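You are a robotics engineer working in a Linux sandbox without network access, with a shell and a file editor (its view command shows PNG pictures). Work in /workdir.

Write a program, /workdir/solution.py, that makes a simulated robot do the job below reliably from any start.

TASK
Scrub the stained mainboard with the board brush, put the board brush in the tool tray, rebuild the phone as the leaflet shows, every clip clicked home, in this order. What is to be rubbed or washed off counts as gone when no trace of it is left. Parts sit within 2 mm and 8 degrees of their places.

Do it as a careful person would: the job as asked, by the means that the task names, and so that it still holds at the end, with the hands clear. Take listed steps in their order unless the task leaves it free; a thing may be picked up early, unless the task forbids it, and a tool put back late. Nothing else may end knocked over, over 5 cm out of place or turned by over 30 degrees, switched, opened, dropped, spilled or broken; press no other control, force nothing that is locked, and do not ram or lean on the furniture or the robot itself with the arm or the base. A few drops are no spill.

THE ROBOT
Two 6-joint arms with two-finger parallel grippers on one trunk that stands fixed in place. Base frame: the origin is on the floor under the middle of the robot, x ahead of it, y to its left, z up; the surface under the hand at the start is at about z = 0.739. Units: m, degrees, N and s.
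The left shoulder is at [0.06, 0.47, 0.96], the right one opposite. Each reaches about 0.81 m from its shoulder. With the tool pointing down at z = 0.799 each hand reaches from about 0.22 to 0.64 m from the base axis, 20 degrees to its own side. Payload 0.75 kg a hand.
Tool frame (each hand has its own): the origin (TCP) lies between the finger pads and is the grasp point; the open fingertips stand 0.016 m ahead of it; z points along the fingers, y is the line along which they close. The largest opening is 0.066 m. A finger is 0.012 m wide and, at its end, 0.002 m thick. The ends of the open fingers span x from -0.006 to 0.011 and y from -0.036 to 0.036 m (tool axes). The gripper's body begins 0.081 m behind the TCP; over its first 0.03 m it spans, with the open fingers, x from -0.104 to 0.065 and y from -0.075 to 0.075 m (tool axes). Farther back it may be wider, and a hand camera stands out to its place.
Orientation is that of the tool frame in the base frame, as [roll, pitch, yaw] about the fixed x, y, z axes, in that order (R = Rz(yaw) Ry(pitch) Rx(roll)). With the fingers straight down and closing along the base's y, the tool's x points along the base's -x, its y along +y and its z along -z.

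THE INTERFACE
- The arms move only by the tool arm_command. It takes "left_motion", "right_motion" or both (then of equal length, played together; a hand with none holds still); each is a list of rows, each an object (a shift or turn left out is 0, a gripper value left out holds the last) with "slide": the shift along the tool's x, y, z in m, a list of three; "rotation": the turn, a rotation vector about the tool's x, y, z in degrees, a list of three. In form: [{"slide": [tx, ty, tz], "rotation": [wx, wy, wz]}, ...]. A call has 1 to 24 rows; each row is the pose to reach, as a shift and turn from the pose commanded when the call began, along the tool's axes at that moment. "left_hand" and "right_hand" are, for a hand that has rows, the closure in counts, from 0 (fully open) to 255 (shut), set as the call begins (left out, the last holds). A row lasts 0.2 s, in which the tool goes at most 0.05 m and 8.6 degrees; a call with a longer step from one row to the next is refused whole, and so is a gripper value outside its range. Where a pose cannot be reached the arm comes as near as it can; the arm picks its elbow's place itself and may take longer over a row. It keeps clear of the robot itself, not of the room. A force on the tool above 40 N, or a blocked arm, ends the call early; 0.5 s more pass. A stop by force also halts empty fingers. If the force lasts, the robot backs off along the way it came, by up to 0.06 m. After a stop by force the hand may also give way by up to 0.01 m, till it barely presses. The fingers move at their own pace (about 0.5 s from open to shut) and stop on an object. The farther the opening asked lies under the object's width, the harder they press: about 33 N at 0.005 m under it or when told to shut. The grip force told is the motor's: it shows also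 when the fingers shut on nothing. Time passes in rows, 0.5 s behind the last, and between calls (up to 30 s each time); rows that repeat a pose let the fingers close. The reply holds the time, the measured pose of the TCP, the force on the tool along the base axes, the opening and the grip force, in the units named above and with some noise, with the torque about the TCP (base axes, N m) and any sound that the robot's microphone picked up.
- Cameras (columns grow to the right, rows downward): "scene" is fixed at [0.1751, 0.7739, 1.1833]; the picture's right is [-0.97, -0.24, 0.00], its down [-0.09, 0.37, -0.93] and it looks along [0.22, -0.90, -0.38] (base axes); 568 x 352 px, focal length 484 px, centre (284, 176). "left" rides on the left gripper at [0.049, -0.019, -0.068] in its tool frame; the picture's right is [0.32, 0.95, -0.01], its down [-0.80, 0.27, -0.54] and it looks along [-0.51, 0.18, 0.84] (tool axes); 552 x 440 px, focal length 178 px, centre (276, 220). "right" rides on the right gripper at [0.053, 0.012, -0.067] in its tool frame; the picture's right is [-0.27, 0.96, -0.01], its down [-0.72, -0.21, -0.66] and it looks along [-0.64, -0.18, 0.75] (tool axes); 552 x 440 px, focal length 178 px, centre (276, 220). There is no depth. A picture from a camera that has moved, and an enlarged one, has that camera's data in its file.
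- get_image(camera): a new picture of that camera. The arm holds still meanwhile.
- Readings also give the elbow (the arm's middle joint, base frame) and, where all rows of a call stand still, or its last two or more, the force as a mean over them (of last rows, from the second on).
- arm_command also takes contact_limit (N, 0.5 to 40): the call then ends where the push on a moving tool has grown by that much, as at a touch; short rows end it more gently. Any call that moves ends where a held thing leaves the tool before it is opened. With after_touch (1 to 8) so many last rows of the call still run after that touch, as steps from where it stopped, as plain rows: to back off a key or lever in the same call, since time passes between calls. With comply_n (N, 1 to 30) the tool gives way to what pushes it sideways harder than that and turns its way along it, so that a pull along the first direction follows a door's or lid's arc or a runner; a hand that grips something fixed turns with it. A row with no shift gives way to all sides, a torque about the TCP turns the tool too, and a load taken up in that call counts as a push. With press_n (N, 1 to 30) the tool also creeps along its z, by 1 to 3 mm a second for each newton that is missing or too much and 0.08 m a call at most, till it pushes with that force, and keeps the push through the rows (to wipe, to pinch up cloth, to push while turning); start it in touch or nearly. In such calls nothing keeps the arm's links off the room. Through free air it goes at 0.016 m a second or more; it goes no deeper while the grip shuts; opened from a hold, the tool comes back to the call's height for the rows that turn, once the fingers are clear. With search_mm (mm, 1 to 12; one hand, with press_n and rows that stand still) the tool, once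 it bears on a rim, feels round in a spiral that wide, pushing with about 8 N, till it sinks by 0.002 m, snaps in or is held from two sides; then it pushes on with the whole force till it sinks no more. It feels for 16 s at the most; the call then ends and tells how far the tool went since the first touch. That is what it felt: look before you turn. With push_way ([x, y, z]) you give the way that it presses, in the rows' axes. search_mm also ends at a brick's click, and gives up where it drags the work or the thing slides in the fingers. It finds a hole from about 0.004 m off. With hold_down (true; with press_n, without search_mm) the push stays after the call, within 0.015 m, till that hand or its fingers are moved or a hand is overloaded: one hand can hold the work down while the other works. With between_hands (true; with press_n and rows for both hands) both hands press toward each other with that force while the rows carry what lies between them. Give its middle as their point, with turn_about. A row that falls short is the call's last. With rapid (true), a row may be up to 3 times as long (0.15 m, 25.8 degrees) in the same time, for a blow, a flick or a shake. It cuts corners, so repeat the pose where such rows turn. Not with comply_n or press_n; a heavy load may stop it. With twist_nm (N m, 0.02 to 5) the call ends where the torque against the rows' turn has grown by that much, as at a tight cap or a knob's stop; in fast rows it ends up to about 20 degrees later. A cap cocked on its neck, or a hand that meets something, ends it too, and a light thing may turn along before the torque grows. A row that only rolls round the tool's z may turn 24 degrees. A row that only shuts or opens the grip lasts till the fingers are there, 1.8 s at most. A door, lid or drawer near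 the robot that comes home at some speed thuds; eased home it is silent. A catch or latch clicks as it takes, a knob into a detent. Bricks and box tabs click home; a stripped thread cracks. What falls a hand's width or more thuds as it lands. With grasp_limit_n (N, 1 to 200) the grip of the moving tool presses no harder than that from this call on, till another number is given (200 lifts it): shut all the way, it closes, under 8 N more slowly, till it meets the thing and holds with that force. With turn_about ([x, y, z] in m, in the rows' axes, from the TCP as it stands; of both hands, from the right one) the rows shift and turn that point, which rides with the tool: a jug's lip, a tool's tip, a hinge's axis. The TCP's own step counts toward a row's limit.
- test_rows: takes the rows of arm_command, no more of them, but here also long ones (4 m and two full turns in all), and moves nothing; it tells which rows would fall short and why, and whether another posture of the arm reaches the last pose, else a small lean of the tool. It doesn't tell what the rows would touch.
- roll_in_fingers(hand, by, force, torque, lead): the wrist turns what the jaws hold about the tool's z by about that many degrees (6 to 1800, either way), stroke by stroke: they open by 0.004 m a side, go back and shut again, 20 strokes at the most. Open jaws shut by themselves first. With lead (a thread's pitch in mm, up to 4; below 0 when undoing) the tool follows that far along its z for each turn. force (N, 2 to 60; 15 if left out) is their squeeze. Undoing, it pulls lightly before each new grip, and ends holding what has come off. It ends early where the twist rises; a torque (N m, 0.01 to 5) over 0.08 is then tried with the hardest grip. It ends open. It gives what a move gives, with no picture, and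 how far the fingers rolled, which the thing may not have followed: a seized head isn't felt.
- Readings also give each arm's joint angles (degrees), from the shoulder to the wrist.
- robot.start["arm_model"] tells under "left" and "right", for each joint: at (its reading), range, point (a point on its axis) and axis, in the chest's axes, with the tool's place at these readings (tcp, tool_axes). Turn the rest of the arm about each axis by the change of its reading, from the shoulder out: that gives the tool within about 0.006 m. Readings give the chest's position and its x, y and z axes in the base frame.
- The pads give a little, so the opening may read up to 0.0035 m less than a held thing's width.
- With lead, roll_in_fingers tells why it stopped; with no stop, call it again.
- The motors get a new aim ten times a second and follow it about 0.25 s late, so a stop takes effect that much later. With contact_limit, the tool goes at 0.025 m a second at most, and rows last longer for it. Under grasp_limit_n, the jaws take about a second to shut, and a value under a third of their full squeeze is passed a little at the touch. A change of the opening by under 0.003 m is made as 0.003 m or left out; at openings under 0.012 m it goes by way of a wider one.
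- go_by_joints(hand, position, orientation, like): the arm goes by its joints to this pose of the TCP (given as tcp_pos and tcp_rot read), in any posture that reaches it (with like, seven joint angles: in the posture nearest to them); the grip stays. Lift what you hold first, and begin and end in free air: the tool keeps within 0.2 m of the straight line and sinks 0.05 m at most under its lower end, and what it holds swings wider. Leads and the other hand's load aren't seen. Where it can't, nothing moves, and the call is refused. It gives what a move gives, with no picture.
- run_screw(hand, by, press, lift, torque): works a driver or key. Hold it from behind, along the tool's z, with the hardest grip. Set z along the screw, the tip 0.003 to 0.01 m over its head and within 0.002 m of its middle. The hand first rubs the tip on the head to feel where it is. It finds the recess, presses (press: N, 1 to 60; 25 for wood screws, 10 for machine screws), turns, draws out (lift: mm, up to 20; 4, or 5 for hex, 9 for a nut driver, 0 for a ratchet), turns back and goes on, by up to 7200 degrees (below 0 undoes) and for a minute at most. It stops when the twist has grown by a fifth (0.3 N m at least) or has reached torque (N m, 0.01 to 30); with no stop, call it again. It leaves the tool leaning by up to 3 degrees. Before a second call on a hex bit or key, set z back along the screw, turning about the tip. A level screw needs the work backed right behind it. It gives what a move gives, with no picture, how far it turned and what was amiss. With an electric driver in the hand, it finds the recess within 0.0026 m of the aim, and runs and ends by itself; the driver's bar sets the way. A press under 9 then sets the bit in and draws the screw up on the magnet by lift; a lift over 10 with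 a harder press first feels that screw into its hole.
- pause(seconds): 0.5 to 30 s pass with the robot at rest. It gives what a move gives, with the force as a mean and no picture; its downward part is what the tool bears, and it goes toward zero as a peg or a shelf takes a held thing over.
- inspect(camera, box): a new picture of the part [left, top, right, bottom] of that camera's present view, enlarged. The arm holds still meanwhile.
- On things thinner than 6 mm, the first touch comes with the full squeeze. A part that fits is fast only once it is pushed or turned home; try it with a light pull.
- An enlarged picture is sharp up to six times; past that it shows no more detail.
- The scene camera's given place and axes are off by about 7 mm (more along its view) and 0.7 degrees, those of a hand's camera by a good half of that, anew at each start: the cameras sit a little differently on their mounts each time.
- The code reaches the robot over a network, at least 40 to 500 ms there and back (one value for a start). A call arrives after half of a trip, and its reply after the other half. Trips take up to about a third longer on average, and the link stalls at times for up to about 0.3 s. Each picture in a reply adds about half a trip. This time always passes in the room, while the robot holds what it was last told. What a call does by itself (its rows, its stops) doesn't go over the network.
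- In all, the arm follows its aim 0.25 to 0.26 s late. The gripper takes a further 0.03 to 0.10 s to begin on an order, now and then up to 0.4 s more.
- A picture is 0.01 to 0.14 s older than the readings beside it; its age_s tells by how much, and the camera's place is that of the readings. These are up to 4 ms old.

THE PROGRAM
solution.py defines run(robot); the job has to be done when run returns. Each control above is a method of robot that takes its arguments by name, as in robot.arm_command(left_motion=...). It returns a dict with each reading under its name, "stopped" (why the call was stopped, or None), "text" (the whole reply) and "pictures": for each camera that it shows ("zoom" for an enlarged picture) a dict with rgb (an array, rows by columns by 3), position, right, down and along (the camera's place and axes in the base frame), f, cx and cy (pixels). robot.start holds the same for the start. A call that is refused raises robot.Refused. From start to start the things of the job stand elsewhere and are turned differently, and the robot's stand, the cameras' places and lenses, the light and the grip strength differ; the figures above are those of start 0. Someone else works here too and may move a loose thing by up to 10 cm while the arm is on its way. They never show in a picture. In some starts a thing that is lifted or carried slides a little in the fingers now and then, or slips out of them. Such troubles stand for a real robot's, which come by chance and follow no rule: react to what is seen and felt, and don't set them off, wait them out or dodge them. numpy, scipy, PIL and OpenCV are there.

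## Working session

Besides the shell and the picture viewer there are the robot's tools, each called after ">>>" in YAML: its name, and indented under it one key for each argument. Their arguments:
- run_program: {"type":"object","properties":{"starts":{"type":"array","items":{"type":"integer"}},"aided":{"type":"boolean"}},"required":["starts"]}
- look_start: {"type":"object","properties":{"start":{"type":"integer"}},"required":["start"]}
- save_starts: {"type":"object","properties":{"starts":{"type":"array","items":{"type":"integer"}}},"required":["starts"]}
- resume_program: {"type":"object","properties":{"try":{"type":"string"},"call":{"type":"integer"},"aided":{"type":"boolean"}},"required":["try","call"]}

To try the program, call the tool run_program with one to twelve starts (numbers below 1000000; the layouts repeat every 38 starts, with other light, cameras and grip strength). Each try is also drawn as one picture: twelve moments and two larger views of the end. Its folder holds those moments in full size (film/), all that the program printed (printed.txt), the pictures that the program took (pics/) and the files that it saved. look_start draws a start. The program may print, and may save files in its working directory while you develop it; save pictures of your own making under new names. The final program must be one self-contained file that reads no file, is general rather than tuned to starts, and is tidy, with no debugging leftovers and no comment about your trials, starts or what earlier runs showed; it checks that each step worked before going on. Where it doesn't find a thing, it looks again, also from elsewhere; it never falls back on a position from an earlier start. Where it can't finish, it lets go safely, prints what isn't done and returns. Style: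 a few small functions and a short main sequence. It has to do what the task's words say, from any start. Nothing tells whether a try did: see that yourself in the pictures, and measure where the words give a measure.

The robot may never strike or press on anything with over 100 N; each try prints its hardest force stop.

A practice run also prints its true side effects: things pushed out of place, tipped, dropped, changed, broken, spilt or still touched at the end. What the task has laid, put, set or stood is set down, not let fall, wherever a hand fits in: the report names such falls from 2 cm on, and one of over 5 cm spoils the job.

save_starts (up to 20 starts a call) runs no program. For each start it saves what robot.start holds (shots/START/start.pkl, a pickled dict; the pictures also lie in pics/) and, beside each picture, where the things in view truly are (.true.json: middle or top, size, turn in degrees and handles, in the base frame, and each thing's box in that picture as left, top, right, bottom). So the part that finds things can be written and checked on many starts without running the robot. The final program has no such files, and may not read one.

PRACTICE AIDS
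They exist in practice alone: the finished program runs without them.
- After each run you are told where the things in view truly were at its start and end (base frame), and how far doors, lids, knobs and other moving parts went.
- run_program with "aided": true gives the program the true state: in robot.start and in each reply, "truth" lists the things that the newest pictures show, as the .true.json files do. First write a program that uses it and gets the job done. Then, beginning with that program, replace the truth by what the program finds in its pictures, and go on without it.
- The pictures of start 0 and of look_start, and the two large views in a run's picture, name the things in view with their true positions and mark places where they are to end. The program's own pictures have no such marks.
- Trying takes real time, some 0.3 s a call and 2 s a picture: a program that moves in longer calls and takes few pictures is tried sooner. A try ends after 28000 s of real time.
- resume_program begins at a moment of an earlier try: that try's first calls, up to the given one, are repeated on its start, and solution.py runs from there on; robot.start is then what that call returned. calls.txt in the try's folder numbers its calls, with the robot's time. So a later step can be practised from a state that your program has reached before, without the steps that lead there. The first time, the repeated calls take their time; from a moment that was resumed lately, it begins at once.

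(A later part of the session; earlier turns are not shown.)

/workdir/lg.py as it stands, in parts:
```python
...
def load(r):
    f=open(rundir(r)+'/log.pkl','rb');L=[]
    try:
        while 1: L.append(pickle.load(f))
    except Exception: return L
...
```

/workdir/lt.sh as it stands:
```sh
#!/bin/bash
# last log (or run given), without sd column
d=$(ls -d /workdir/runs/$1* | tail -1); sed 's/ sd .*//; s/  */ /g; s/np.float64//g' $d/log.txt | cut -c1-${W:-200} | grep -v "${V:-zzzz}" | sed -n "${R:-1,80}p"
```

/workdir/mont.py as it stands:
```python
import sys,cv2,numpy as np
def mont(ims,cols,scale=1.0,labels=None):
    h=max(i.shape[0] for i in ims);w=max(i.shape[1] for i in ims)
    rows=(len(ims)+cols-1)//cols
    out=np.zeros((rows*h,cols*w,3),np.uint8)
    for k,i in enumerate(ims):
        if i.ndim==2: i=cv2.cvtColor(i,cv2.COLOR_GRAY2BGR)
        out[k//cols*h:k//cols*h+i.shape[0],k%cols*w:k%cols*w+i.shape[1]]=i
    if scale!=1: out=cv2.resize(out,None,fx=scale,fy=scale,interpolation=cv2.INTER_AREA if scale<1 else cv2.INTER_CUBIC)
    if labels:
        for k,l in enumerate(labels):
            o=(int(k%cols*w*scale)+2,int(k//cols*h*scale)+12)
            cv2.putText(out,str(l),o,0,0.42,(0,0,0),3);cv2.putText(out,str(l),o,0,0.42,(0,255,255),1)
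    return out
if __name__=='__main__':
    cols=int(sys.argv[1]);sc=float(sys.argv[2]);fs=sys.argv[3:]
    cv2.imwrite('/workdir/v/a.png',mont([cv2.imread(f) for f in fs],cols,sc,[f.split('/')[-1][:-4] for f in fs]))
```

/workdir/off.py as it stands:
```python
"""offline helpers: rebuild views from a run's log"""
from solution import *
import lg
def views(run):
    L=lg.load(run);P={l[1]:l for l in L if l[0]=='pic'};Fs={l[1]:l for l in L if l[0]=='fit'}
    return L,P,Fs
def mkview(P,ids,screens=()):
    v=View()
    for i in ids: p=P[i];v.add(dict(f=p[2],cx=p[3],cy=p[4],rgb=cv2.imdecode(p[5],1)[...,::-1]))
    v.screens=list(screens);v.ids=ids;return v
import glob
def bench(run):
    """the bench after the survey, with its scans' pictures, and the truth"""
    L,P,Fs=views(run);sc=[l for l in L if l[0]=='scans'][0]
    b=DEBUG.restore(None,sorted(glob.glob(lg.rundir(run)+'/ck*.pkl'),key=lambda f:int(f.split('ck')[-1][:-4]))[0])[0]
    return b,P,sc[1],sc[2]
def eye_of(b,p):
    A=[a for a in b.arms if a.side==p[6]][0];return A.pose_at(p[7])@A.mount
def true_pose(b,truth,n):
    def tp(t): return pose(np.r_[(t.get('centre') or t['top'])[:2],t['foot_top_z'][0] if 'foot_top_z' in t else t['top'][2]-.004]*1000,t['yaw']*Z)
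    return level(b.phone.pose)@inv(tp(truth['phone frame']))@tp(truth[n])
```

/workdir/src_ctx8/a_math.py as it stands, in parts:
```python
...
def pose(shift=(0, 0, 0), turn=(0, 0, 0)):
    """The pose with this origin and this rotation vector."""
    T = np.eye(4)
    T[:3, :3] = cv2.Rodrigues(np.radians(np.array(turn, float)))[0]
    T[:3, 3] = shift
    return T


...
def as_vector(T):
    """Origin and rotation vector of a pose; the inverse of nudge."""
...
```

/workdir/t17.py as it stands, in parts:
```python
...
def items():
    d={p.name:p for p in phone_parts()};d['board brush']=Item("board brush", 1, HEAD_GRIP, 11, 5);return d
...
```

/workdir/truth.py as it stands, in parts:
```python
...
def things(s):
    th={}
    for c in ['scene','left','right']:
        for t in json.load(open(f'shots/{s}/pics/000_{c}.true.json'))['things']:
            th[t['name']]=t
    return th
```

```bash
cd /workdir && cat src/a_math.py src/b_shapes.py
```

```text
from collections import namedtuple
from itertools import product
from operator import itemgetter

import cv2
import numpy as np
from numpy.linalg import inv, norm
from scipy import fft
from scipy.ndimage import gaussian_filter1d
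from scipy.spatial.transform import Rotation

# ---------------------------------------------------------------- geometry
# Lengths are in mm, angles in degrees, poses are 4 x 4 matrices.

X, Y, Z = np.eye(3)
first = itemgetter(0)


def pose(shift=(0, 0, 0), turn=(0, 0, 0)):
    """The pose with this origin and this rotation vector."""
    T = np.eye(4)
    T[:3, :3] = cv2.Rodrigues(np.radians(np.array(turn, float)))[0]
    T[:3, 3] = shift
    return T


def spin(turn):
    return pose(turn=turn)


def nudge(x):
    return pose(x[:3], x[3:6])


def as_vector(T):
    """Origin and rotation vector of a pose; the inverse of nudge."""
    R = T[:3, :3]
    w = np.array([R[2, 1] - R[1, 2], R[0, 2] - R[2, 0], R[1, 0] - R[0, 1]]) / 2
    if np.trace(R) < 0:
        return np.r_[T[:3, 3], Rotation.from_matrix(R).as_rotvec(degrees=True)]
    angle = np.arctan2(norm(w), (np.trace(R) - 1) / 2)
    return np.concatenate([T[:3, 3], np.degrees(w / np.sinc(angle / np.pi))])


def apply(T, points):
    return np.asarray(points) @ T[:3, :3].T + T[:3, 3]


def unit(v):
    return v / np.maximum(norm(v, axis=-1, keepdims=True), 1e-9)


def heading(v):
    return np.degrees(np.arctan2(v[1], v[0]))


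def wrap(angle, period=360):
    return (angle + period / 2) % period - period / 2


def tilt(T):
    return np.degrees(np.arccos(np.clip(T[2, 2], -1, 1)))


def level(T):
    """The same pose with its z upright."""
    return pose(T[:3, 3], heading(T[:, 0]) * Z)


def raised(T, height):
    return pose(height * Z) @ T


def between(A, B, t):
    """The pose at the fraction t of the straight way from A to B."""
    return A @ nudge(t * as_vector(inv(A) @ B))


def adjoint(T):
    """Turns a small motion in the axes of T into the same motion in the outer axes."""
    A = np.zeros((6, 6))
    A[:3, :3] = A[3:, 3:] = T[:3, :3]
    A[:3, 3:] = np.radians(np.cross(T[:3, 3], T[:3, :3].T).T)
    return A


# -------------------------------------------------------------- kinematics

SHOULDER = {"left": np.array([60., 470, 960]), "right": np.array([60., -470, 960])}
MIRROR = {"left": np.array([-1, 1, 1, -1, 1, -1]), "right": np.ones(6)}
AXES = np.array([Z, Y, Y, X, Y, X])
HAND_LENGTH, CROOK = 199.75, 59.55
LINKS = [pose(), pose([CROOK, 0, 300], -90 * Y), pose(300 * X), pose(), pose(), pose(HAND_LENGTH * X, 90 * Y)]


def chain(side, q):
    """The frames of the six joints and of the tool."""
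    frames = [pose(SHOULDER[side])]
    for angle, axis, link in zip(q * MIRROR[side], AXES, LINKS):
        frames.append(frames[-1] @ spin(angle * axis) @ link)
    return frames


def forward(side, q):
    return chain(side, q)[-1]


def jacobian(side, q):
    """The tool's motion, in its own axes, for one degree of each joint."""
    frames = np.array(chain(side, q))
    frames = inv(frames[-1]) @ frames[:-1]
    axes = np.einsum("jab,jb->ja", frames[:, :3, :3], AXES * MIRROR[side][:, None])
    return np.c_[np.radians(np.cross(frames[:, :3, 3], axes)), axes].T


def inverse(side, T):
    """The joint angles for a tool pose, or for many, with the elbow up and the wrist bent down."""
    upper, crook = np.hypot(300, CROOK), np.arctan2(CROOK, 300)
    x, y, z = np.moveaxis(T[..., :3, 3] - HAND_LENGTH * T[..., :3, 2] - SHOULDER[side], -1, 0)
    span, waist = np.sqrt(x * x + y * y + z * z), np.arctan2(y, x)
    lift = np.arccos(z / span) - np.arccos(np.minimum(1, (span ** 2 + CROOK ** 2) / (2 * upper * span))) - crook
    elbow = np.arccos(np.clip((span ** 2 - upper ** 2 - 300 ** 2) / (600 * upper), -1, 1)) + crook
    x, y, z = np.moveaxis(T[..., :3, :3], (-2, -1), (0, 1))
    x, y = x * np.cos(waist) + y * np.sin(waist), y * np.cos(waist) - x * np.sin(waist)
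    x, z = x * np.sin(lift + elbow) + z * np.cos(lift + elbow), z * np.sin(lift + elbow) - x * np.cos(lift + elbow)
    bends = np.arctan2(y[2], -z[2]), np.arccos(np.clip(x[2], -1, 1)), np.arctan2(x[1], -x[0])
    return np.degrees(np.stack([waist, lift, elbow, *bends], -1)) * MIRROR[side]


# ------------------------------------------------------------------ shapes
# A thing is a list of prisms: (outline, or outline and holes; foot; top; colour).
# A foot of None is a flat face, a colour of None is shiny metal.

def rect(x0, x1, y0, y1, radius=0):
    if not radius:
        return np.array([[x1, y1], [x0, y1], [x0, y0], [x1, y0]], float)
    a = np.radians(np.arange(4)[:, None] * 90 + np.linspace(0, 90, 5))
    centres = rect(x0 + radius, x1 - radius, y0 + radius, y1 - radius)
    return (centres[:, None] + radius * np.stack([np.cos(a), np.sin(a)], -1)).reshape(-1, 2)


def box(length, width, x=0, y=0, radius=0):
    return rect(x - length / 2, x + length / 2, y - width / 2, y + width / 2, radius)


def disc(diameter, x=0, y=0):
    a = np.arange(32) * np.pi / 16
    return np.stack([x + diameter / 2 * np.cos(a), y + diameter / 2 * np.sin(a)], -1)


def polygon(*numbers):
    return np.array(numbers, float).reshape(-1, 2)


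def rings(outline):
    return outline if isinstance(outline, list) else [outline]


def moved(prisms, T):
    return [([ring @ T[:2, :2].T + T[:2, 3] for ring in rings(outline)], None if foot is None else foot + T[2, 3],
             top + T[2, 3], colour) for outline, foot, top, colour in prisms]


class Shape:
    """Points along the edges of some prisms, and a height map that tells which of them an eye sees."""
    CELL = 0.07

    def __init__(self, prisms):
        self.prisms = prisms = sorted(prisms, key=lambda prism: prism[2])
        extent = np.ptp(np.concatenate([rings(prism[0])[0] for prism in prisms]), axis=0).max()
        self.step = np.clip(extent / 60, 0.5, 1.5)
        traces = [self.trace(ring, foot, top) for outline, foot, top, _ in prisms for ring in rings(outline)]
        self.points, self.ways = np.hsplit(np.concatenate(traces), 2)
        self.low, self.high = self.points.min(0), self.points.max(0)
        self.labels = np.zeros(self.cell(self.high + 1).astype(int)[::-1], np.uint8)
        for label, prism in enumerate(prisms, 1):
            cv2.fillPoly(self.labels, [np.int32(self.cell(ring) * 16) for ring in rings(prism[0])], label, shift=4)
        self.tops = np.array([-1e3] + [prism[2] for prism in prisms])
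        self.colours = np.log(12 + np.array([np.full(3, np.nan if c is None else c, float)
                                             for c in [None] + [prism[3] for prism in prisms]]))
        self.face = np.median(self.tops[self.labels[::4, ::4][self.labels[::4, ::4] > 0]])
        self.radius = norm(self.points - self.face * Z, axis=1).max()
        self.hull = np.r_[self.points[::3], self.points[::3] * [1, 1, 0]]

    def trace(self, ring, foot, top):
        """Rows of point and direction along the edges of one wall."""
        sides = np.roll(ring, -1, 0) - ring
        ends, ways = np.cumsum(norm(sides, axis=1)), unit(sides)
        along = np.arange(self.step / 2, ends[-1], self.step)
        i = np.searchsorted(ends, along)
        flat = ring[i] + sides[i] + ways[i] * (along - ends[i])[:, None]
        rows = [np.c_[flat, np.full(len(i), z), ways[i], np.zeros(len(i))] for z in (top, foot) if z is not None]
        if foot is not None:
            rows += [[[*corner, z, *Z]] for corner in ring[(ways * np.roll(ways, 1, 0)).sum(1) < 0.5]
                     for z in np.arange(foot + self.step, top - self.step / 2, self.step)]
        return np.concatenate(rows)

    def cell(self, points):
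        return (points[..., :2] - self.low[:2] + 1) / self.CELL

    def label(self, points):
        i = (self.cell(points) + 0.5).astype(int)
        rows, columns = self.labels.shape
        return self.labels[i[..., 1].clip(0, rows - 1), i[..., 0].clip(0, columns - 1)]

    def clearance(self, points, margin):
        """How far the lowest of these points is above the shape, were they this far off to any side."""
        tops = np.max([self.tops[self.label(points[..., :2] + shift)] for shift in disc(2 * margin)[::4]], 0)
        return (points[..., 2] - tops).min(-1)

    def corners(self, least=5):
        low, high = np.minimum(self.low, -least), np.maximum(self.high, least)
        return np.c_[rect(low[0], high[0], low[1], high[1]), np.zeros(4)]

    def cast(self, eye, points):
        """For the rays through these points: the prism hit, whether on its side, and how far before the point."""
        axis = np.argmax(abs(eye) * [1, 1, max(2, self.radius / 4)])
        levels = np.arange(self.low[axis] - 0.25, self.high[axis] + 0.5, 0.25)
        levels = np.union1d(levels, self.tops[1:] if axis == 2 else [])[::-1 if eye[axis] > 0 else 1]
        rays, rows = unit(points - eye), np.arange(len(points))
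        depth = (levels - points[:, [axis]]) / rays[:, [axis]]
        samples = points[:, None] + rays[:, None] * depth[..., None]
        labels, z = self.label(samples), samples[..., 2]
        hit = (self.low[2] < z + 1e-4) & (z - 1e-4 < self.tops[labels])
        k = hit.argmax(1)
        label, before = np.where(hit.any(1), labels[rows, k], 0), z[rows, k - 1]
        side = (self.low[2] < before + 1e-4) & (before - 1e-4 < self.tops[label])
        return np.where(before + 1e-4 < self.low[2], label > 0, label), side, np.where(label > 0, -depth[rows, k], -1e3)

    def edges(self, eye):
        """The edge points that the eye sees, their directions and the change of colour across them."""
        across = 0.17 * unit(np.cross(self.points - eye, self.ways))
        (a, side_a, near_a), (b, side_b, near_b) = (self.cast(eye, self.points + s * across) for s in (-1, 1))
        distinct = np.where(side_a & side_b, abs(near_a - near_b) > 1, (a != b) | (side_a != side_b))
        seen = distinct & (abs(np.maximum(near_a, near_b)) < 0.8) & (np.minimum(near_a, near_b) < 0.2)
        return self.points[seen], self.ways[seen], (self.colours[b] - self.colours[a])[seen]

    def drawing(self, cell, background, attitude):
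        """Its colours and its area from above when it is turned so, with the middle of its face in the middle."""
        n = int(self.radius / cell) + 4
        steps = (np.arange(-3 * n, 3 * n) + 0.5) * cell / 3
        points = (np.stack(np.meshgrid(steps, steps), -1) @ attitude[:2, :3] + self.face * Z).reshape(-1, 3)
        label, side = self.cast(1e4 * attitude[2, :3], points)[:2] if tilt(attitude) else (self.label(points), False)
        palette = np.c_[np.exp(self.colours), np.ones(len(self.colours))]
        palette[np.isnan(palette[:, 0]), :3] = 0.8 * background
        palette[0, :3], palette[0, 3] = background, 0
        fine = np.float32(palette)[label]
        fine[side] *= [0.7, 0.7, 0.7, 1]
        return cv2.resize(fine.reshape(6 * n, 6 * n, 4), (2 * n, 2 * n), interpolation=cv2.INTER_AREA)


TIP = np.array([3.2, 0, 17.0])      # the middle of the shut fingers' end, in the tool's axes
BLADE_END = TIP + [[5, 1.6, 0], [5, 0, 0], [-5, 0, 0], [-5, 1.6, 0]]
BLADE_TAPER = np.array([[.202, .437, -1], [.123, .089, -1], [-.328, .086, -1], [-.25, .437, -1]])


class Fingers:
    """The outline of the two finger blades at one opening."""
    step = 1.0

    def __init__(self, opening):
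        self.opening = opening

    def blades(self, length):
        corners = np.r_[BLADE_END, BLADE_END + length * BLADE_TAPER] + self.opening / 2 * Y
        return [corners, corners * [1, -1, 1]]

    def outline(self):
        """Points all round the ends of the blades."""
        rims = np.array([blade[4:] for length in range(0, 12) for blade in self.blades(length)])
        return np.linspace(rims, np.roll(rims, 1, 1), 6).reshape(-1, 3)

    def edges(self, eye):
        points, ways = [], []
        for corners in self.blades(16):
            for a, b in corners[[[0, 4], [0, 1], [1, 5], [1, 2], [2, 6]]]:
                side = (corners - eye) @ unit(np.cross(a - eye, b - a))
                if side.min() > -0.05 or side.max() < 0.05:
                    for along in np.arange(0.8, norm(b - a) - 0.6, self.step):
                        points.append(a + along * unit(b - a))
                        ways.append(-np.sign(side.sum()) * unit(b - a))
        return np.array(points), np.array(ways), np.ones((len(points), 3))


# --------------------------------------------------------------- the phone
# Each part's axes are those of the phone once it is in: x from the cameras to the charging port.

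BLACK, DARK, GREY, PLATE, TRAY_WHITE, WHITE = 25, 48, 130, 170, 215, 245
TEAL, GREEN, BLUE = (35, 85, 105), (40, 110, 65), (55, 90, 170)
GOLD, ORANGE, COPPER = (190, 160, 60), (210, 125, 55), (170, 115, 55)
FLOOR = 3.4         # the inside of the frame, over the top of the jig
JIG, POST, TRAY = 20.0, 13.0, 4.0   # heights over the table

JIG_TOP = [(box(193.3, 109.3, radius=1), None, -0.1, 70)] + [prism for corner in rect(-1, 1, -1, 1) for prism in (
    (disc(5.9, 89, 47) * corner, None, 0.9, PLATE),
    (polygon(61, 36, 77, 36, 77, 20, 82, 20, 82, 41, 61, 41) * corner, -0.1, 6.5, COPPER))]

FRAME = (
    [(box(147, 65, radius=3.5), None, FLOOR, GREY), ([box(152, 70, radius=6), box(147, 65, radius=3.5)], None, 8.8, DARK),
     (rect(-52, -32, -22, 6), None, FLOOR + .02, ORANGE),
     (rect(-20, 46, -19, -9), None, FLOOR + .02, WHITE), (rect(-20, 46, 17, 27), None, FLOOR + .02, WHITE)]
    + [([box(length + 2, width + 2, x, y), box(length, width, x, y)], FLOOR, FLOOR + 1.8, 35)
       for length, width, x, y in ((14, 14, -63.5, 22), (12, 12, -48, 22), (9, 9, -67, 6.5),
                                   (8.5, 15, -67, -8), (11, 11, -67, -24))]
    + [(rect(*rib), FLOOR, FLOOR + 2.4, 35)
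       for rib in ((-60.3, -59.3, -32.5, 12.8), (-25.55, -24.55, -25, 32.5), (51, 52, -25, 32.5),
                   (-25, 51, -25, -24), (52, 73.5, 3.5, 4.5))])


def camera(width, body, barrel, height, lens, colour):
    return [(box(width, width), 0, body, colour), (disc(barrel), body, height, DARK),
            (disc(lens), None, height + .02, 36)]


def capped(outline, height, colour, cap, cap_colour):
    return [(outline, 0, height, colour), (cap, None, height + .02, cap_colour)]


PRISMS = {
    "selfie camera": camera(7.85, 2.6, 5.9, 4.8, 3.7, DARK),
    "coin motor": capped(disc(9.8), 3.6, None, disc(7.6), BLUE),
    "earpiece": capped(box(7.4, 13.8, radius=.5), 3.5, DARK, box(4.45, 10.05), PLATE),
    "wide camera": camera(10.75, 4.4, 8.75, 6.3, 5.15, GOLD),
    "main camera": camera(12.7, 4.5, 10.3, 6.6, 6.15, None),
    "stained mainboard": [
        (polygon(3.65, 32.2, -10.45, 32.2, -10.45, 13.3, -29.35, 13.3, -29.35, -32.2, 29.35, -32.2, 29.35, -25.2,
                 3.65, -25.2), None, 2.1, TEAL),
        (box(10.5, 15, -3.6, 22.4), None, 3.3, PLATE), (box(12.8, 12.8, -19.7, -22.2), None, 3.3, PLATE),
        (box(11.85, 3.95, -20.2, 9), None, 3.15, GOLD), (box(5.5, 4.75, 25.05, -28.7), 2.1, 3.3, DARK)],
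    "loudspeaker": capped(box(20, 26.6, radius=3), 4.45, DARK, box(13.1, 18.1), PLATE),
    "charging board": [
        (box(19.85, 34.85, radius=3), None, 2, GREEN), (box(5.05, 6, -5.5, 10.95), None, 2.9, GOLD),
        (box(6.1, 4.6, -5.5, -13.75), 2, 2.85, DARK), (box(7.4, 8.6, 6.05, 10.5, 1), 2, 3.5, PLATE)],
    "flat battery": capped(box(74.6, 55.4, radius=.5), 4.9, DARK, rect(-37.3, -30.45, -27.7, 27.7), GOLD),
    "link ribbon": [(box(54.3, 6), None, 1.35, ORANGE)] + [(box(5.9, 6, x), 0, 1.55, None) for x in (-30.1, 30.1)],
    "board shield": [
        (polygon(16.2, 29.85, 2.6, 29.85, 2.6, 12.95, -16.2, 12.95, -16.2, -29.85, 16.2, -29.85), 0, 1, WHITE),
        ([disc(13.95, 6.3), disc(12.55, 6.3)], None, 1.3, DARK)]
    + [(box(2, .55, x, y), None, 1.3, DARK) for x, y in ((12.9, 26.9), (12.9, -26.9), (-12.7, -26.9), (-12.7, 10))],
    "fingerprint sensor": capped(disc(11.4), 1.7, None, disc(10.05), BLUE),
    "back cover": [([box(150.6, 69.6, radius=6), rect(-69.95, -41.1, 14.8, 28.9, 1), disc(13, -35.4)],
                    None, 1.6, BLUE)],
    "camera bezel": [(box(33.95, 19, radius=4), 0.2, 1.65, DARK)]
    + [prism for x in (-8, 8) for prism in ((disc(11.2, x), None, 2, PLATE), (disc(8.25, x), None, 2.1, BLACK))],
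}

PRISMS["board brush"] = [(np.r_[side, side[::-1] * [1, -1]], None, top, ORANGE) for side, top in (
    (polygon(89.4, 1.5, 88, 3.3, 85, 4.8, 78, 5.8, 70, 5.8, 63, 5, 59, 3.1, 50, 3, 35, 3.4), 13.5),
    (polygon(35, 3.4, 20, 4.5, 12, 5.8, 4, 6.6, -12, 5.8, -30, 6.7), 10.6),
    (polygon(-30, 6.7, -47, 7.3, -60, 7.1, -75, 6.4, -85, 5, -89.3, 2.2), 7.6))] + [
    (rect(-70.5, -11, -4.2, 4.2, 1), None, 13, WHITE)]
BRISTLES = pose(75 * X, -3 * Y)     # their ends, in the brush's axes
BOARD_MIDDLE = np.array([-12.5, -8.5, 3.1])
```

```bash
cd /workdir && cp -r src src_ctx9 && ls runs | grep 039 && W=170 R=1,200 ./lt.sh 039_start48 | grep -v "fit" | sed -n 5,50p; cat t20.py lg.py
```

```text
039_start38
039_start39
039_start40
039_start41
039_start42
039_start44
039_start45
039_start46
039_start48
039_start52
039_start54
039_start73
[179 250s] INSPECT 18 stained mainboard h280 score 1.35 like 0.65 [474.8 259.3 10.7] off 0 tilt 1 yaw -89 true [479. 257.] 0 -89.0
[185 260s] INSPECT 19 stained mainboard h88 score 1.33 like 0.62 [475.5 258.9 11.1] off 1 tilt 1 yaw -89 true [479. 257.] 0 -89.0
[192 267s] plan stained mainboard left direct [-179. -30.] [-170. -30.] 33.0 cost 5.6
[203 292s] steer 1 from [ 1.09 -2.59 -1.17 -0.02 -0.07 -0.28] to [-0.19 -0.22 -1.22 0.65 0.21 -0.19] q [ 34. 28. 118. -63. 17. -86.]
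[207 298s] steer 3 from [-0.51 -0.93 -0.87 0.49 0.47 -0.38] to [ 0.3 0.26 -0.1 0.77 0.17 -0.14] q [ 34. 29. 118. -67. 16. -82.]
[209 298s] before [-0.37 -0.01 -0.31 -0.62 -0.22 -0.51] [ 0.7 -0.3 -1.6]
[213 306s] opening 31.9 of 33.0, rose 19.5
[215 306s] load 0.76 0.76
[215 306s] OFFSET [-0.99 0.84 0. ]
[227 322s] load 0.73 0.73
[233 332s] steer 6 from [ 3.78 -0.54 1.47 0.7 -0.91 0.13] to [-0.02 -0.06 -0. 0.06 -0.04 -0.1 ] q [ 58. 64. 41. -30. 65. -101.]
[236 332s] load 0.73 0.77
[236 332s] hover [-0.38 -0.4 6.03 -0.27 -0.16 0.16] [-9.5 16.9 3.1]
[264 366s] steer 28 from [ 0.53 0.14 0.67 0.31 -0.01 -0.16] to [ 0.22 -0.01 -0.06 0.33 0.46 0.14] q [ 58. 64. 42. -31. 64. -100.]
[267 366s] load 0.76 0.77
[267 366s] hover [-0.69 -0.82 6.58 -0.63 0.23 -0.08] [ 0.7 -2.3 -6.3]
[284 388s] steer 17 from [ 1.02 0.33 0.12 0.41 -0.53 0.08] to [ 0.05 -0.28 -0.4 0.21 -0.32 -0.01] q [ 58. 64. 42. -31. 64. -100.]
[287 388s] load 0.73 0.73
[287 388s] hover [ 0.12 -0.35 7.21 -1. -0.53 0.02] [ 11.1 -18.8 -4.9]
[301 414s] MISFIT 39 stained mainboard q 0.67 [ 0. -0. 0.2 -0.4 -1. 0.8] [-29.4 0.1 3. 0. ] tilt 0
[312 435s] steer 2 from [ 2.58 -0.63 0.85 -0.12 -0.61 0.01] to [ 0.11 -0.9 0.88 -0.18 0.18 0. ] q [49. 58. 51. -0. 50. 0.]
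[318 443s] steer 4 from [-0.4 -2.17 -3.06 -0.56 0.53 0.13] to [-0.15 -0.38 -0.38 -0.1 0.91 0.21] q [49. 57. 52. -0. 49. -0.]
[329 456s] steer 9 from [ 1.29 -1.17 -0.76 -0.28 0.64 0.2 ] to [-0.1 0.1 0.57 0.08 1.27 0.14] q [49. 57. 53. 0. 48. -0.]
[331 459s] touch [-0.43 0.67 0.2 ] 18.2 askew 0.3
[333 462s] press [-50. 21.] [-0.81 0.52 -0.54] 7:-0.2/9 12:-0.5/13
[335 465s] height -0.3 True
[347 488s] MISFIT 45 stained mainboard q 0.67 [ 0.1 -0.3 -0.3 0.6 0. 0.2] [-29.6 -0.9 3. 0. ] tilt 0
[347 488s] CHECKPOINT 9 charging board cpu 38
[353 506s] INSPECT 46 charging board h280 score 1.37 like 0.61 [517.1 191.3 10.8] off 1 tilt 0 yaw 84 true [520. 189.] 0 84.0
[359 517s] INSPECT 47 charging board h63 score 1.34 like 0.62 [517.3 190.7 11.1] off 1 tilt 0 yaw 84 true [520. 189.] 0 84.0
[366 524s] plan charging board left STOP [-6. 0.] [-60. 0.] 19.85 cost 8.5
[376 545s] steer 1 from [ 1.6 0.43 -0.16 -0.13 -0.32 0.14] to [ 0.81 -0.41 -0.35 -0.29 -0.11 0.21] q [32. 50. 66. -1. 63. 27.]
[387 558s] steer 10 from [ 2.37 -0.28 -1.28 -0.31 -0.18 0.22] to [ 0.36 0.14 -1.33 -0.2 0.35 0.09] q [32. 51. 66. -1. 61. 27.]
[388 558s] before [ 0.6 0.14 -1.25 -0.04 -0.38 0.13] [-7.1 5.9 10.8]
[392 565s] opening 19.2 of 19.9, rose 24.9
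[394 570s] steer 1 from [ 2.5 2.63 5.34 0.05 -0.64 -0.04] to [-0.49 0.49 -0.13 -0.45 0.09 0.16] q [65. 54. 61. -1. 64. 6.]
[403 582s] INSPECT 53 charging board h63 score 1.28 like 0.56 [299.1 -19.4 -0.8] off 0 tilt 1 yaw 30 true [302. -19.] 0 30.0
[410 590s] plan charging board right direct [-240. 0.] [10. -0.] 19.85 cost 3.4
[423 617s] steer 1 from [ 1.72 -0.64 -0.82 -0.07 -0.27 0.06] to [-0.27 -0.05 -0.72 0.08 0.27 -0.04] q [ 63. 47. 76. -3. 56. -55.]
[427 622s] before [ 0.65 0.56 0.34 0.07 0.06 -0. ] [-3.4 -6.5 3.9]
[430 628s] opening 19.0 of 19.9, rose 20.8
[432 628s] load 0.64 0.65
[432 628s] OFFSET [-1.07 -0.74 0. ]
[444 645s] load 0.71 0.72
[452 657s] steer 8 from [ 1.74 -0.63 -1.97 -0.12 -0.43 -0.3 ] to [-0.24 -0.05 0.14 0.01 0.32 0.01] q [41. 54. 56. -3. 69. 33.]
[454 657s] load 0.64 0.64
"""moves: tip relative to first (radial, tangential, z), lead, force"""
from off import *
import sys
L=lg.load(sys.argv[1]);I=lg.ids(sys.argv[2]);p0=None;last=-9
for l in L:
    if l[0]=='move' and l[1] in I:
        _,n,side,cmd,q,F,T,t,M,o,sq=l;tip=apply(T,TIP)
        if n>last+6: p0=tip;u=spin(heading(tip-SHOULDER[side])*Z)[:3,:3];print('--',side,np.round(tip,1),np.round(hand_angles(T)),np.round(q))
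        last=n
        print(n,*['%.1f'%v for v in (tip-p0)@u],'| lead',*['%.1f'%v for v in cmd-q],'| F',*['%.0f'%v for v in F@u],'| %.1f'%o)
"""python3 lg.py RUN fits a b | pics a b | pic list"""
import sys,pickle,glob,cv2,numpy as np
from mont import mont
def rundir(r): return sorted(glob.glob('/workdir/runs/'+(r if '_' in r else '%03d_*'%int(r))))[0]
def load(r):
    f=open(rundir(r)+'/log.pkl','rb');L=[]
    try:
        while 1: L.append(pickle.load(f))
    except Exception: return L
def ids(a):
    o=[]
    for s in a.split(','):
        p=list(map(int,s.split('-')));o+=range(p[0],p[-1]+1)
    return o
if __name__=='__main__':
    L=load(sys.argv[1]);I=ids(sys.argv[3]);sc=float(sys.argv[4]) if len(sys.argv)>4 else 1
    if sys.argv[2]=='fits':
        ims=[cv2.imdecode(l[10],1) for l in L if l[0]=='fit' and l[1] in I];out=mont(ims,min(len(ims),int(1600/300/sc)),sc)
    else:
        P=[l for l in L if l[0]=='pic' and l[1] in I];out=mont([np.uint8(255*(cv2.imdecode(l[5],1)/255)**.8) for l in P],min(len(P),int(1700/552/sc)),sc,[l[1] for l in P])
    cv2.imwrite('/workdir/v/a.png',out)
```

```bash
cd /workdir && ls runs/039_start48 runs/039_start48/film | head -40; python3 - <<'E'
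import lg
L=lg.load('039_start48')
last=0
for l in L:
    if l[0]=='move': last=l[1]
    if l[0]=='pic' and 170<last<440: print(last,l[1],l[6][0],round(l[2]),end=' | ')
E
```

```text
runs/039_start48:
calls.txt
ck1089.pkl
ck170.pkl
ck347.pkl
ck499.pkl
ck621.pkl
ck757.pkl
ck871.pkl
film
film.png
log.pkl
log.txt
pics
printed.txt
room170.png
room192.png
room366.png
room410.png
solution.py

runs/039_start48/film:
00_0s.png
01_61s.png
02_100s.png
03_163s.png
04_257s.png
05_394s.png
06_543s.png
07_751s.png
08_930s.png
09_1145s.png
10_1339s.png
11_1594s.png
174 102 l 931 | 177 103 l 1062 | 180 104 l 452 | 183 105 l 517 | 186 106 l 187 | 186 107 l 873 | 186 108 l 653 | 186 109 l 642 | 186 110 l 862 | 194 111 l 420 | 197 112 l 537 | 200 113 l 482 | 207 114 l 442 | 210 115 l 441 | 213 116 l 417 | 216 117 l 420 | 216 118 l 281 | 220 119 l 428 | 220 120 l 306 | 224 121 l 408 | 224 122 l 417 | 233 123 l 409 | 233 124 l 418 | 264 125 l 411 | 264 126 l 418 | 284 127 l 412 | 284 128 l 418 | 290 129 l 626 | 290 130 l 420 | 294 131 l 549 | 294 132 l 368 | 298 133 l 534 | 298 134 l 302 | 302 135 l 376 | 302 136 l 238 | 306 137 l 428 | 306 138 l 283 | 336 139 l 630 | 336 140 l 420 | 340 141 l 563 | 340 142 l 374 | 344 143 l 550 | 344 144 l 311 | 348 145 l 1120 | 351 146 l 1121 | 354 147 l 587 | 357 148 l 662 | 360 149 l 187 | 360 150 l 873 | 360 151 l 654 | 360 152 l 643 | 360 153 l 862 | 367 154 l 604 | 370 155 l 883 | 373 156 l 870 | 387 157 l 820 | 389 158 l 820 | 398 159 l 567 | 401 160 l 648 | 404 161 l 187 | 404 162 l 875 | 404 163 l 655 | 404 164 l 644 | 404 165 l 863 | 414 166 r 700 | 417 167 r 718 | 420 168 r 776 | 426 169 r 728 | 428 170 r 727 | 430 171 r 658 | 433 172 r 351 | 433 173 r 209 | 437 174 r 267 | 437 175 r 207 | 
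```

```bash
cd /workdir && python3 lg.py 039_start48 pics 106,149,161,147,154,155,156,157,158 0.85
```

```text
(no output)
```

View /workdir/v/a.png

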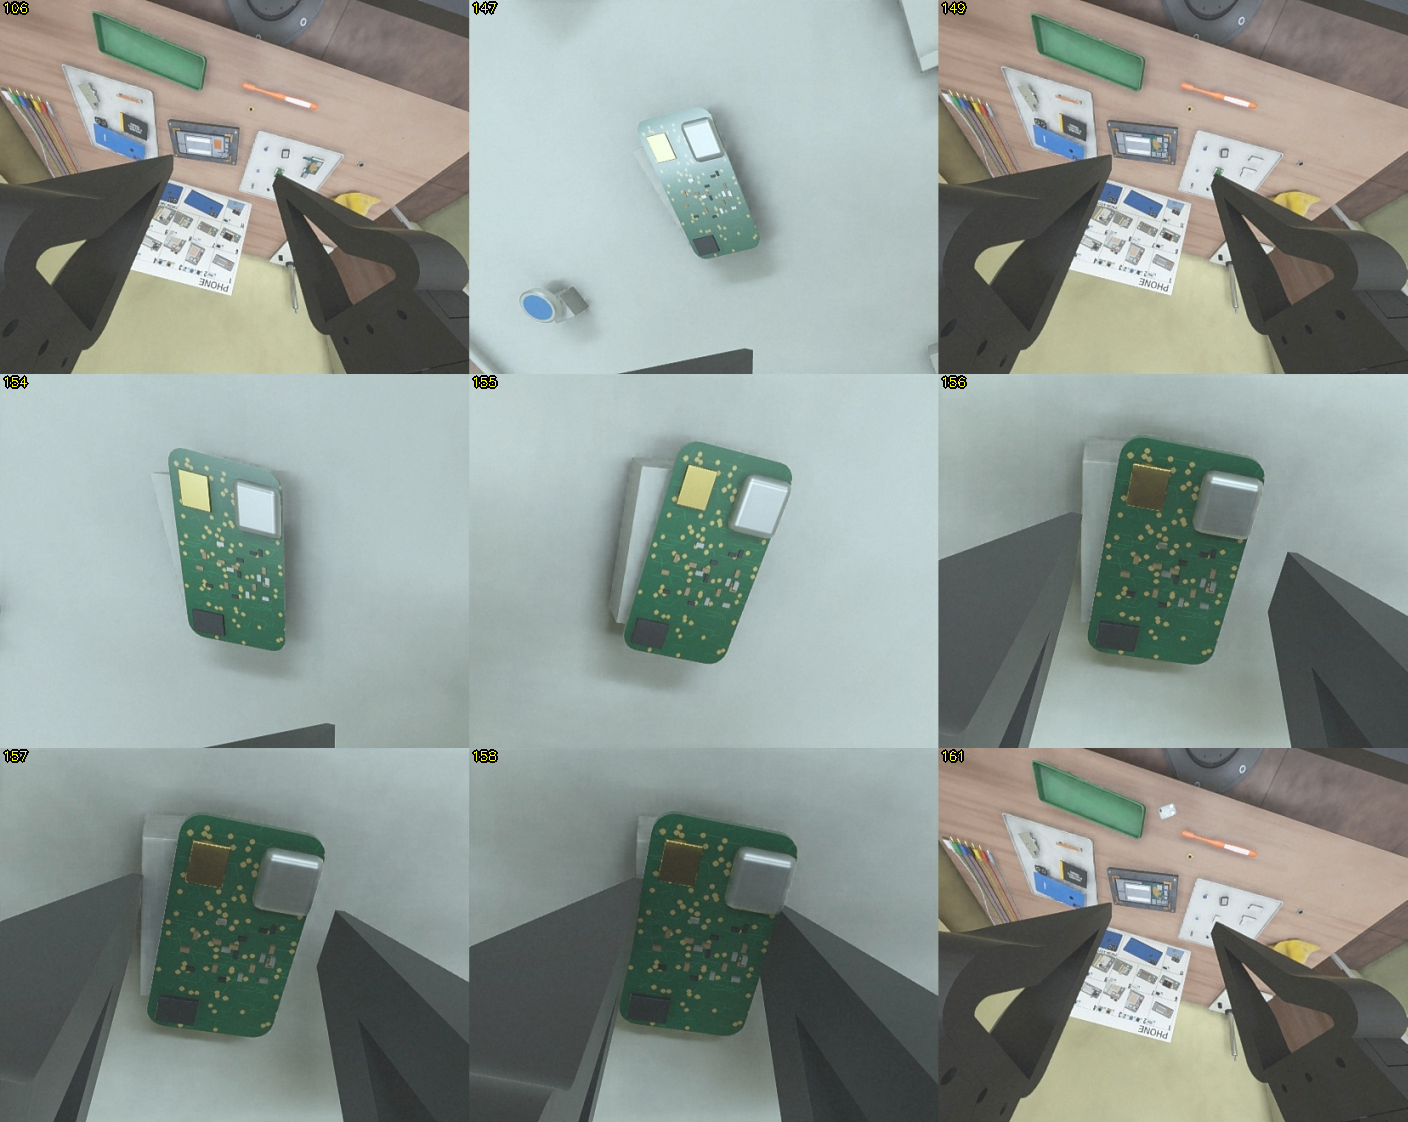

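```bash
cd /workdir && cat truth.py off.py | head -30; python3 - <<'E'
from off import *
from truth import things
import collections
t=things(0);print(list(t.keys()))
E
```

```text
import json,collections,numpy as np
def things(s):
    th={}
    for c in ['scene','left','right']:
        for t in json.load(open(f'shots/{s}/pics/000_{c}.true.json'))['things']:
            th[t['name']]=t
    return th
"""offline helpers: rebuild views from a run's log"""
from solution import *
import lg
def views(run):
    L=lg.load(run);P={l[1]:l for l in L if l[0]=='pic'};Fs={l[1]:l for l in L if l[0]=='fit'}
    return L,P,Fs
def mkview(P,ids,screens=()):
    v=View()
    for i in ids: p=P[i];v.add(dict(f=p[2],cx=p[3],cy=p[4],rgb=cv2.imdecode(p[5],1)[...,::-1]))
    v.screens=list(screens);v.ids=ids;return v
import glob
def bench(run):
    """the bench after the survey, with its scans' pictures, and the truth"""
    L,P,Fs=views(run);sc=[l for l in L if l[0]=='scans'][0]
    b=DEBUG.restore(None,sorted(glob.glob(lg.rundir(run)+'/ck*.pkl'),key=lambda f:int(f.split('ck')[-1][:-4]))[0])[0]
    return b,P,sc[1],sc[2]
def eye_of(b,p):
    A=[a for a in b.arms if a.side==p[6]][0];return A.pose_at(p[7])@A.mount
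def true_pose(b,truth,n):
    def tp(t): return pose(np.r_[(t.get('centre') or t['top'])[:2],t['foot_top_z'][0] if 'foot_top_z' in t else t['top'][2]-.004]*1000,t['yaw']*Z)
    return level(b.phone.pose)@inv(tp(truth['phone frame']))@tp(truth[n])
['board brush', 'stained mainboard', 'tool tray', 'earpiece', 'charging board', 'flat battery', 'main camera', 'wide camera', 'loudspeaker', 'link ribbon', 'board shield', 'fingerprint sensor', 'back cover', 'camera bezel', 'phone frame', 'phone jig']
```

```bash
cd /workdir && python3 - <<'E'
from off import *
from truth import things
import collections
R=collections.defaultdict(list)
for s in range(38):
    t=things(s)
    def tp(t): return pose(np.r_[(t.get('centre') or t['top'])[:2],t['foot_top_z'][0] if 'foot_top_z' in t else t['top'][2]-.004]*1000,t['yaw']*Z)
    if 'phone jig' not in t: continue
    for n in t:
        for ref in ('stained mainboard','back cover'):
            if ref in t and n not in ('board brush','tool tray','main camera','wide camera','phone frame','phone jig'):
                v=as_vector(inv(tp(t[ref]))@tp(t[n]))
                if norm(v[:2])<190: R[ref,n].append(v[[0,1,2,5]])
for k,v in R.items():
    v=np.array(v)
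    if len(v)>8: print(k,len(v),'z',v[:,2].min().round(1),v[:,2].max().round(1),' '.join('%.0f,%.0f,%.0f'%(a[0],a[1],a[3]) for a in v[:9]))
print(things(0)['charging board'])
E
python3 lg.py 039_start48 pics 162-165 1.4
```

```text
Traceback (most recent call last):
  File "<stdin>", line 12, in <module>
  File "<stdin>", line 7, in tp
KeyError: 'top'
```

View /workdir/v/a.png

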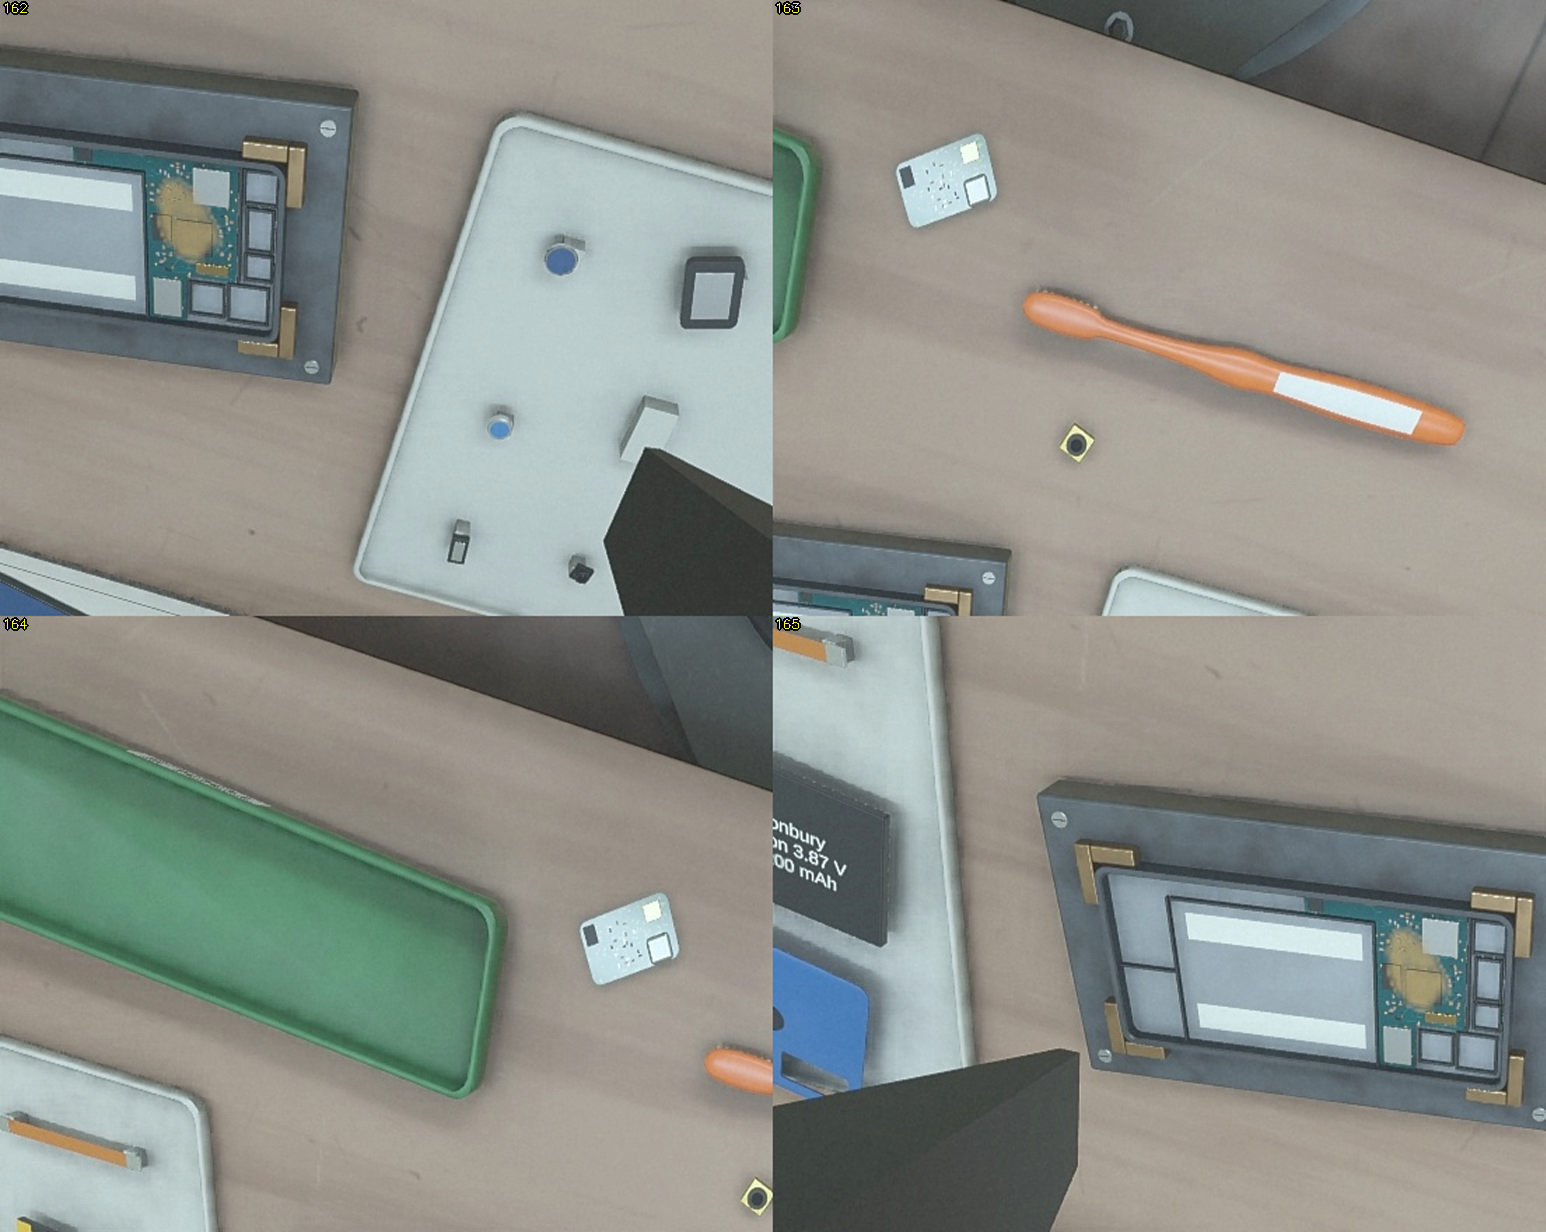

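```bash
cd /workdir && python3 - <<'E'
import pickle,numpy as np
for c in (170,347,499,621,871):
    t=pickle.load(open('runs/039_start48/ck%d.pkl'%c,'rb'))[4]
    print(c,*['%s %s %s|'%(n[:4],np.round(np.r_[t[n]['centre'][:2],t[n]['foot_top_z'][0]]*1000),t[n]['yaw']) for n in ('coin motor','earpiece','loudspeaker','charging board','fingerprint sensor') if n in t])
print([k for k in t])
E
python3 - <<'E'
import sys;sys.path.insert(0,'/workdir')
from truth import things
print(things(0)['charging board'],things(0)['phone jig'])
E
python3 t20.py 039_start48 203-213;python3 t20.py 039_start48 376-393
```

```text
170 coin [533. 126. 752.] 104.0| earp [598. 130. 752.] -83.0| loud [454. 178. 752.] -72.0| char [520. 189. 752.] 84.0| fing [458. 124. 752.] -119.0|
347 coin [533. 126. 752.] 104.0| earp [598. 130. 752.] -83.0| loud [454. 178. 752.] -72.0| char [520. 189. 752.] 84.0| fing [458. 124. 752.] -119.0|
499 coin [533. 126. 752.] 104.0| earp [598. 130. 752.] -83.0| loud [454. 178. 752.] -72.0| char [ 491. -111.  762.] -80.0| fing [459. 124. 752.] -119.0|
621 coin [533. 126. 752.] 104.0| earp [598. 130. 752.] -83.0| loud [454. 178. 752.] -72.0| char [ 491. -111.  762.] -80.0| fing [459. 124. 752.] -119.0|
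871 coin [501.  80. 739.] -124.0| earp [598. 130. 752.] -83.0| loud [456. 191. 742.] -88.0| char [ 491. -112.  762.] -80.0| fing [489. -13. 767.] -115.0|
['board brush', 'stained mainboard', 'tool tray', 'charging board', 'flat battery', 'main camera', 'wide camera', 'loudspeaker', 'link ribbon', 'board shield', 'fingerprint sensor', 'back cover', 'camera bezel', 'small parts tray', 'phone frame', 'phone jig', 'large parts tray', 'screen cloth', 'earpiece', 'coin motor', 'selfie camera', 'phone leaflet', 'grey barrel plug', 'red banana plug', 'yellow banana plug']
{'name': 'charging board', 'centre': [0.53, 0.153, 0.754], 'size': [0.02, 0.035, 0.004], 'yaw': -121.0, 'tilt': 0, 'foot_top_z': [0.752, 0.756], 'box': [424, 163, 437, 170]} {'name': 'phone jig', 'centre': [0.477, -0.075, 0.752], 'size': [0.194, 0.11, 0.026], 'yaw': -39.0, 'tilt': 0, 'foot_top_z': [0.739, 0.766], 'box': [270, 113, 364, 215]}
-- left [471.9 271.4 763.4] [-179.  -30.] [ 34.  28. 118. -63.  17. -86.]
203 0.0 0.0 0.0 | lead -0.0 -1.0 -0.2 0.1 -0.3 -0.4 | F 1 -1 -2 | 41.0
204 0.3 0.7 -8.2 | lead -0.0 -0.3 -0.7 1.0 -0.3 -1.1 | F -4 1 5 | 41.0
205 0.8 -0.1 -8.3 | lead 0.0 -1.0 -0.2 1.4 -0.1 -1.9 | F 3 -0 -2 | 41.0
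206 0.4 -0.3 -8.6 | lead 0.0 -0.8 -0.3 0.8 0.0 -1.3 | F 1 -1 1 | 41.0
207 -0.5 -0.5 -9.0 | lead 0.0 -1.0 -0.3 0.2 0.0 -0.9 | F 1 -0 -2 | 41.0
210 -0.2 -0.1 -8.4 | lead -0.0 -0.9 -0.2 -0.2 -0.2 0.0 | F 3 1 -0 | 31.9
213 -1.0 -0.0 10.5 | lead 0.0 -1.8 -0.5 0.6 0.1 -0.8 | F 3 -1 -7 | 31.9
-- left [516.4 191.4 758.7] [-7.  0.] [32. 50. 66. -1. 63. 27.]
376 0.0 0.0 0.0 | lead 0.0 -1.4 -0.6 -0.1 -0.3 0.3 | F -0 0 -1 | 28.3
377 -1.6 -0.1 -7.1 | lead -0.0 -0.0 -0.7 0.0 0.1 -0.1 | F -7 0 6 | 28.1
378 -0.4 -0.3 -7.1 | lead 0.0 -0.2 -0.6 0.0 -0.5 0.2 | F 5 -1 6 | 27.9
379 0.1 -0.4 -7.1 | lead -0.0 -0.2 -0.6 0.1 -0.4 0.1 | F -3 0 8 | 27.9
380 0.3 -0.4 -7.1 | lead 0.0 -0.1 -0.6 -0.0 -0.4 0.1 | F 1 1 7 | 27.9
381 0.3 -0.4 -7.1 | lead 0.0 -0.1 -0.6 -0.0 -0.4 0.1 | F -1 -0 8 | 27.9
382 0.3 -0.5 -7.1 | lead 0.0 0.0 -0.6 -0.0 -0.4 0.1 | F -3 -0 9 | 27.9
383 0.3 -0.5 -7.1 | lead 0.0 0.1 -0.6 -0.1 -0.4 0.1 | F -2 1 8 | 27.9
384 0.3 -0.4 -7.1 | lead 0.0 0.1 -0.6 -0.1 -0.4 0.1 | F -15 1 9 | 28.1
385 0.3 -0.4 -7.1 | lead 0.0 0.2 -0.6 -0.0 -0.5 0.1 | F -15 1 9 | 28.1
386 0.4 -0.5 -7.0 | lead 0.0 0.2 -0.6 -0.0 -0.5 0.1 | F -7 -0 10 | 28.1
387 0.4 -0.5 -7.0 | lead 0.0 0.3 -0.6 -0.1 -0.5 0.2 | F -9 1 11 | 28.1
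389 2.2 -3.4 -7.3 | lead -0.2 0.2 -0.5 -0.2 -0.1 -0.1 | F -8 -0 10 | 19.2
392 6.6 -3.9 17.8 | lead 0.0 -2.1 -0.8 -0.1 0.3 -0.0 | F 11 -1 -6 | 19.2
393 -78.4 -293.9 -17.1 | lead -0.2 -0.5 -0.1 -0.1 -0.1 -0.3 | F 2 -2 3 | 19.2
```

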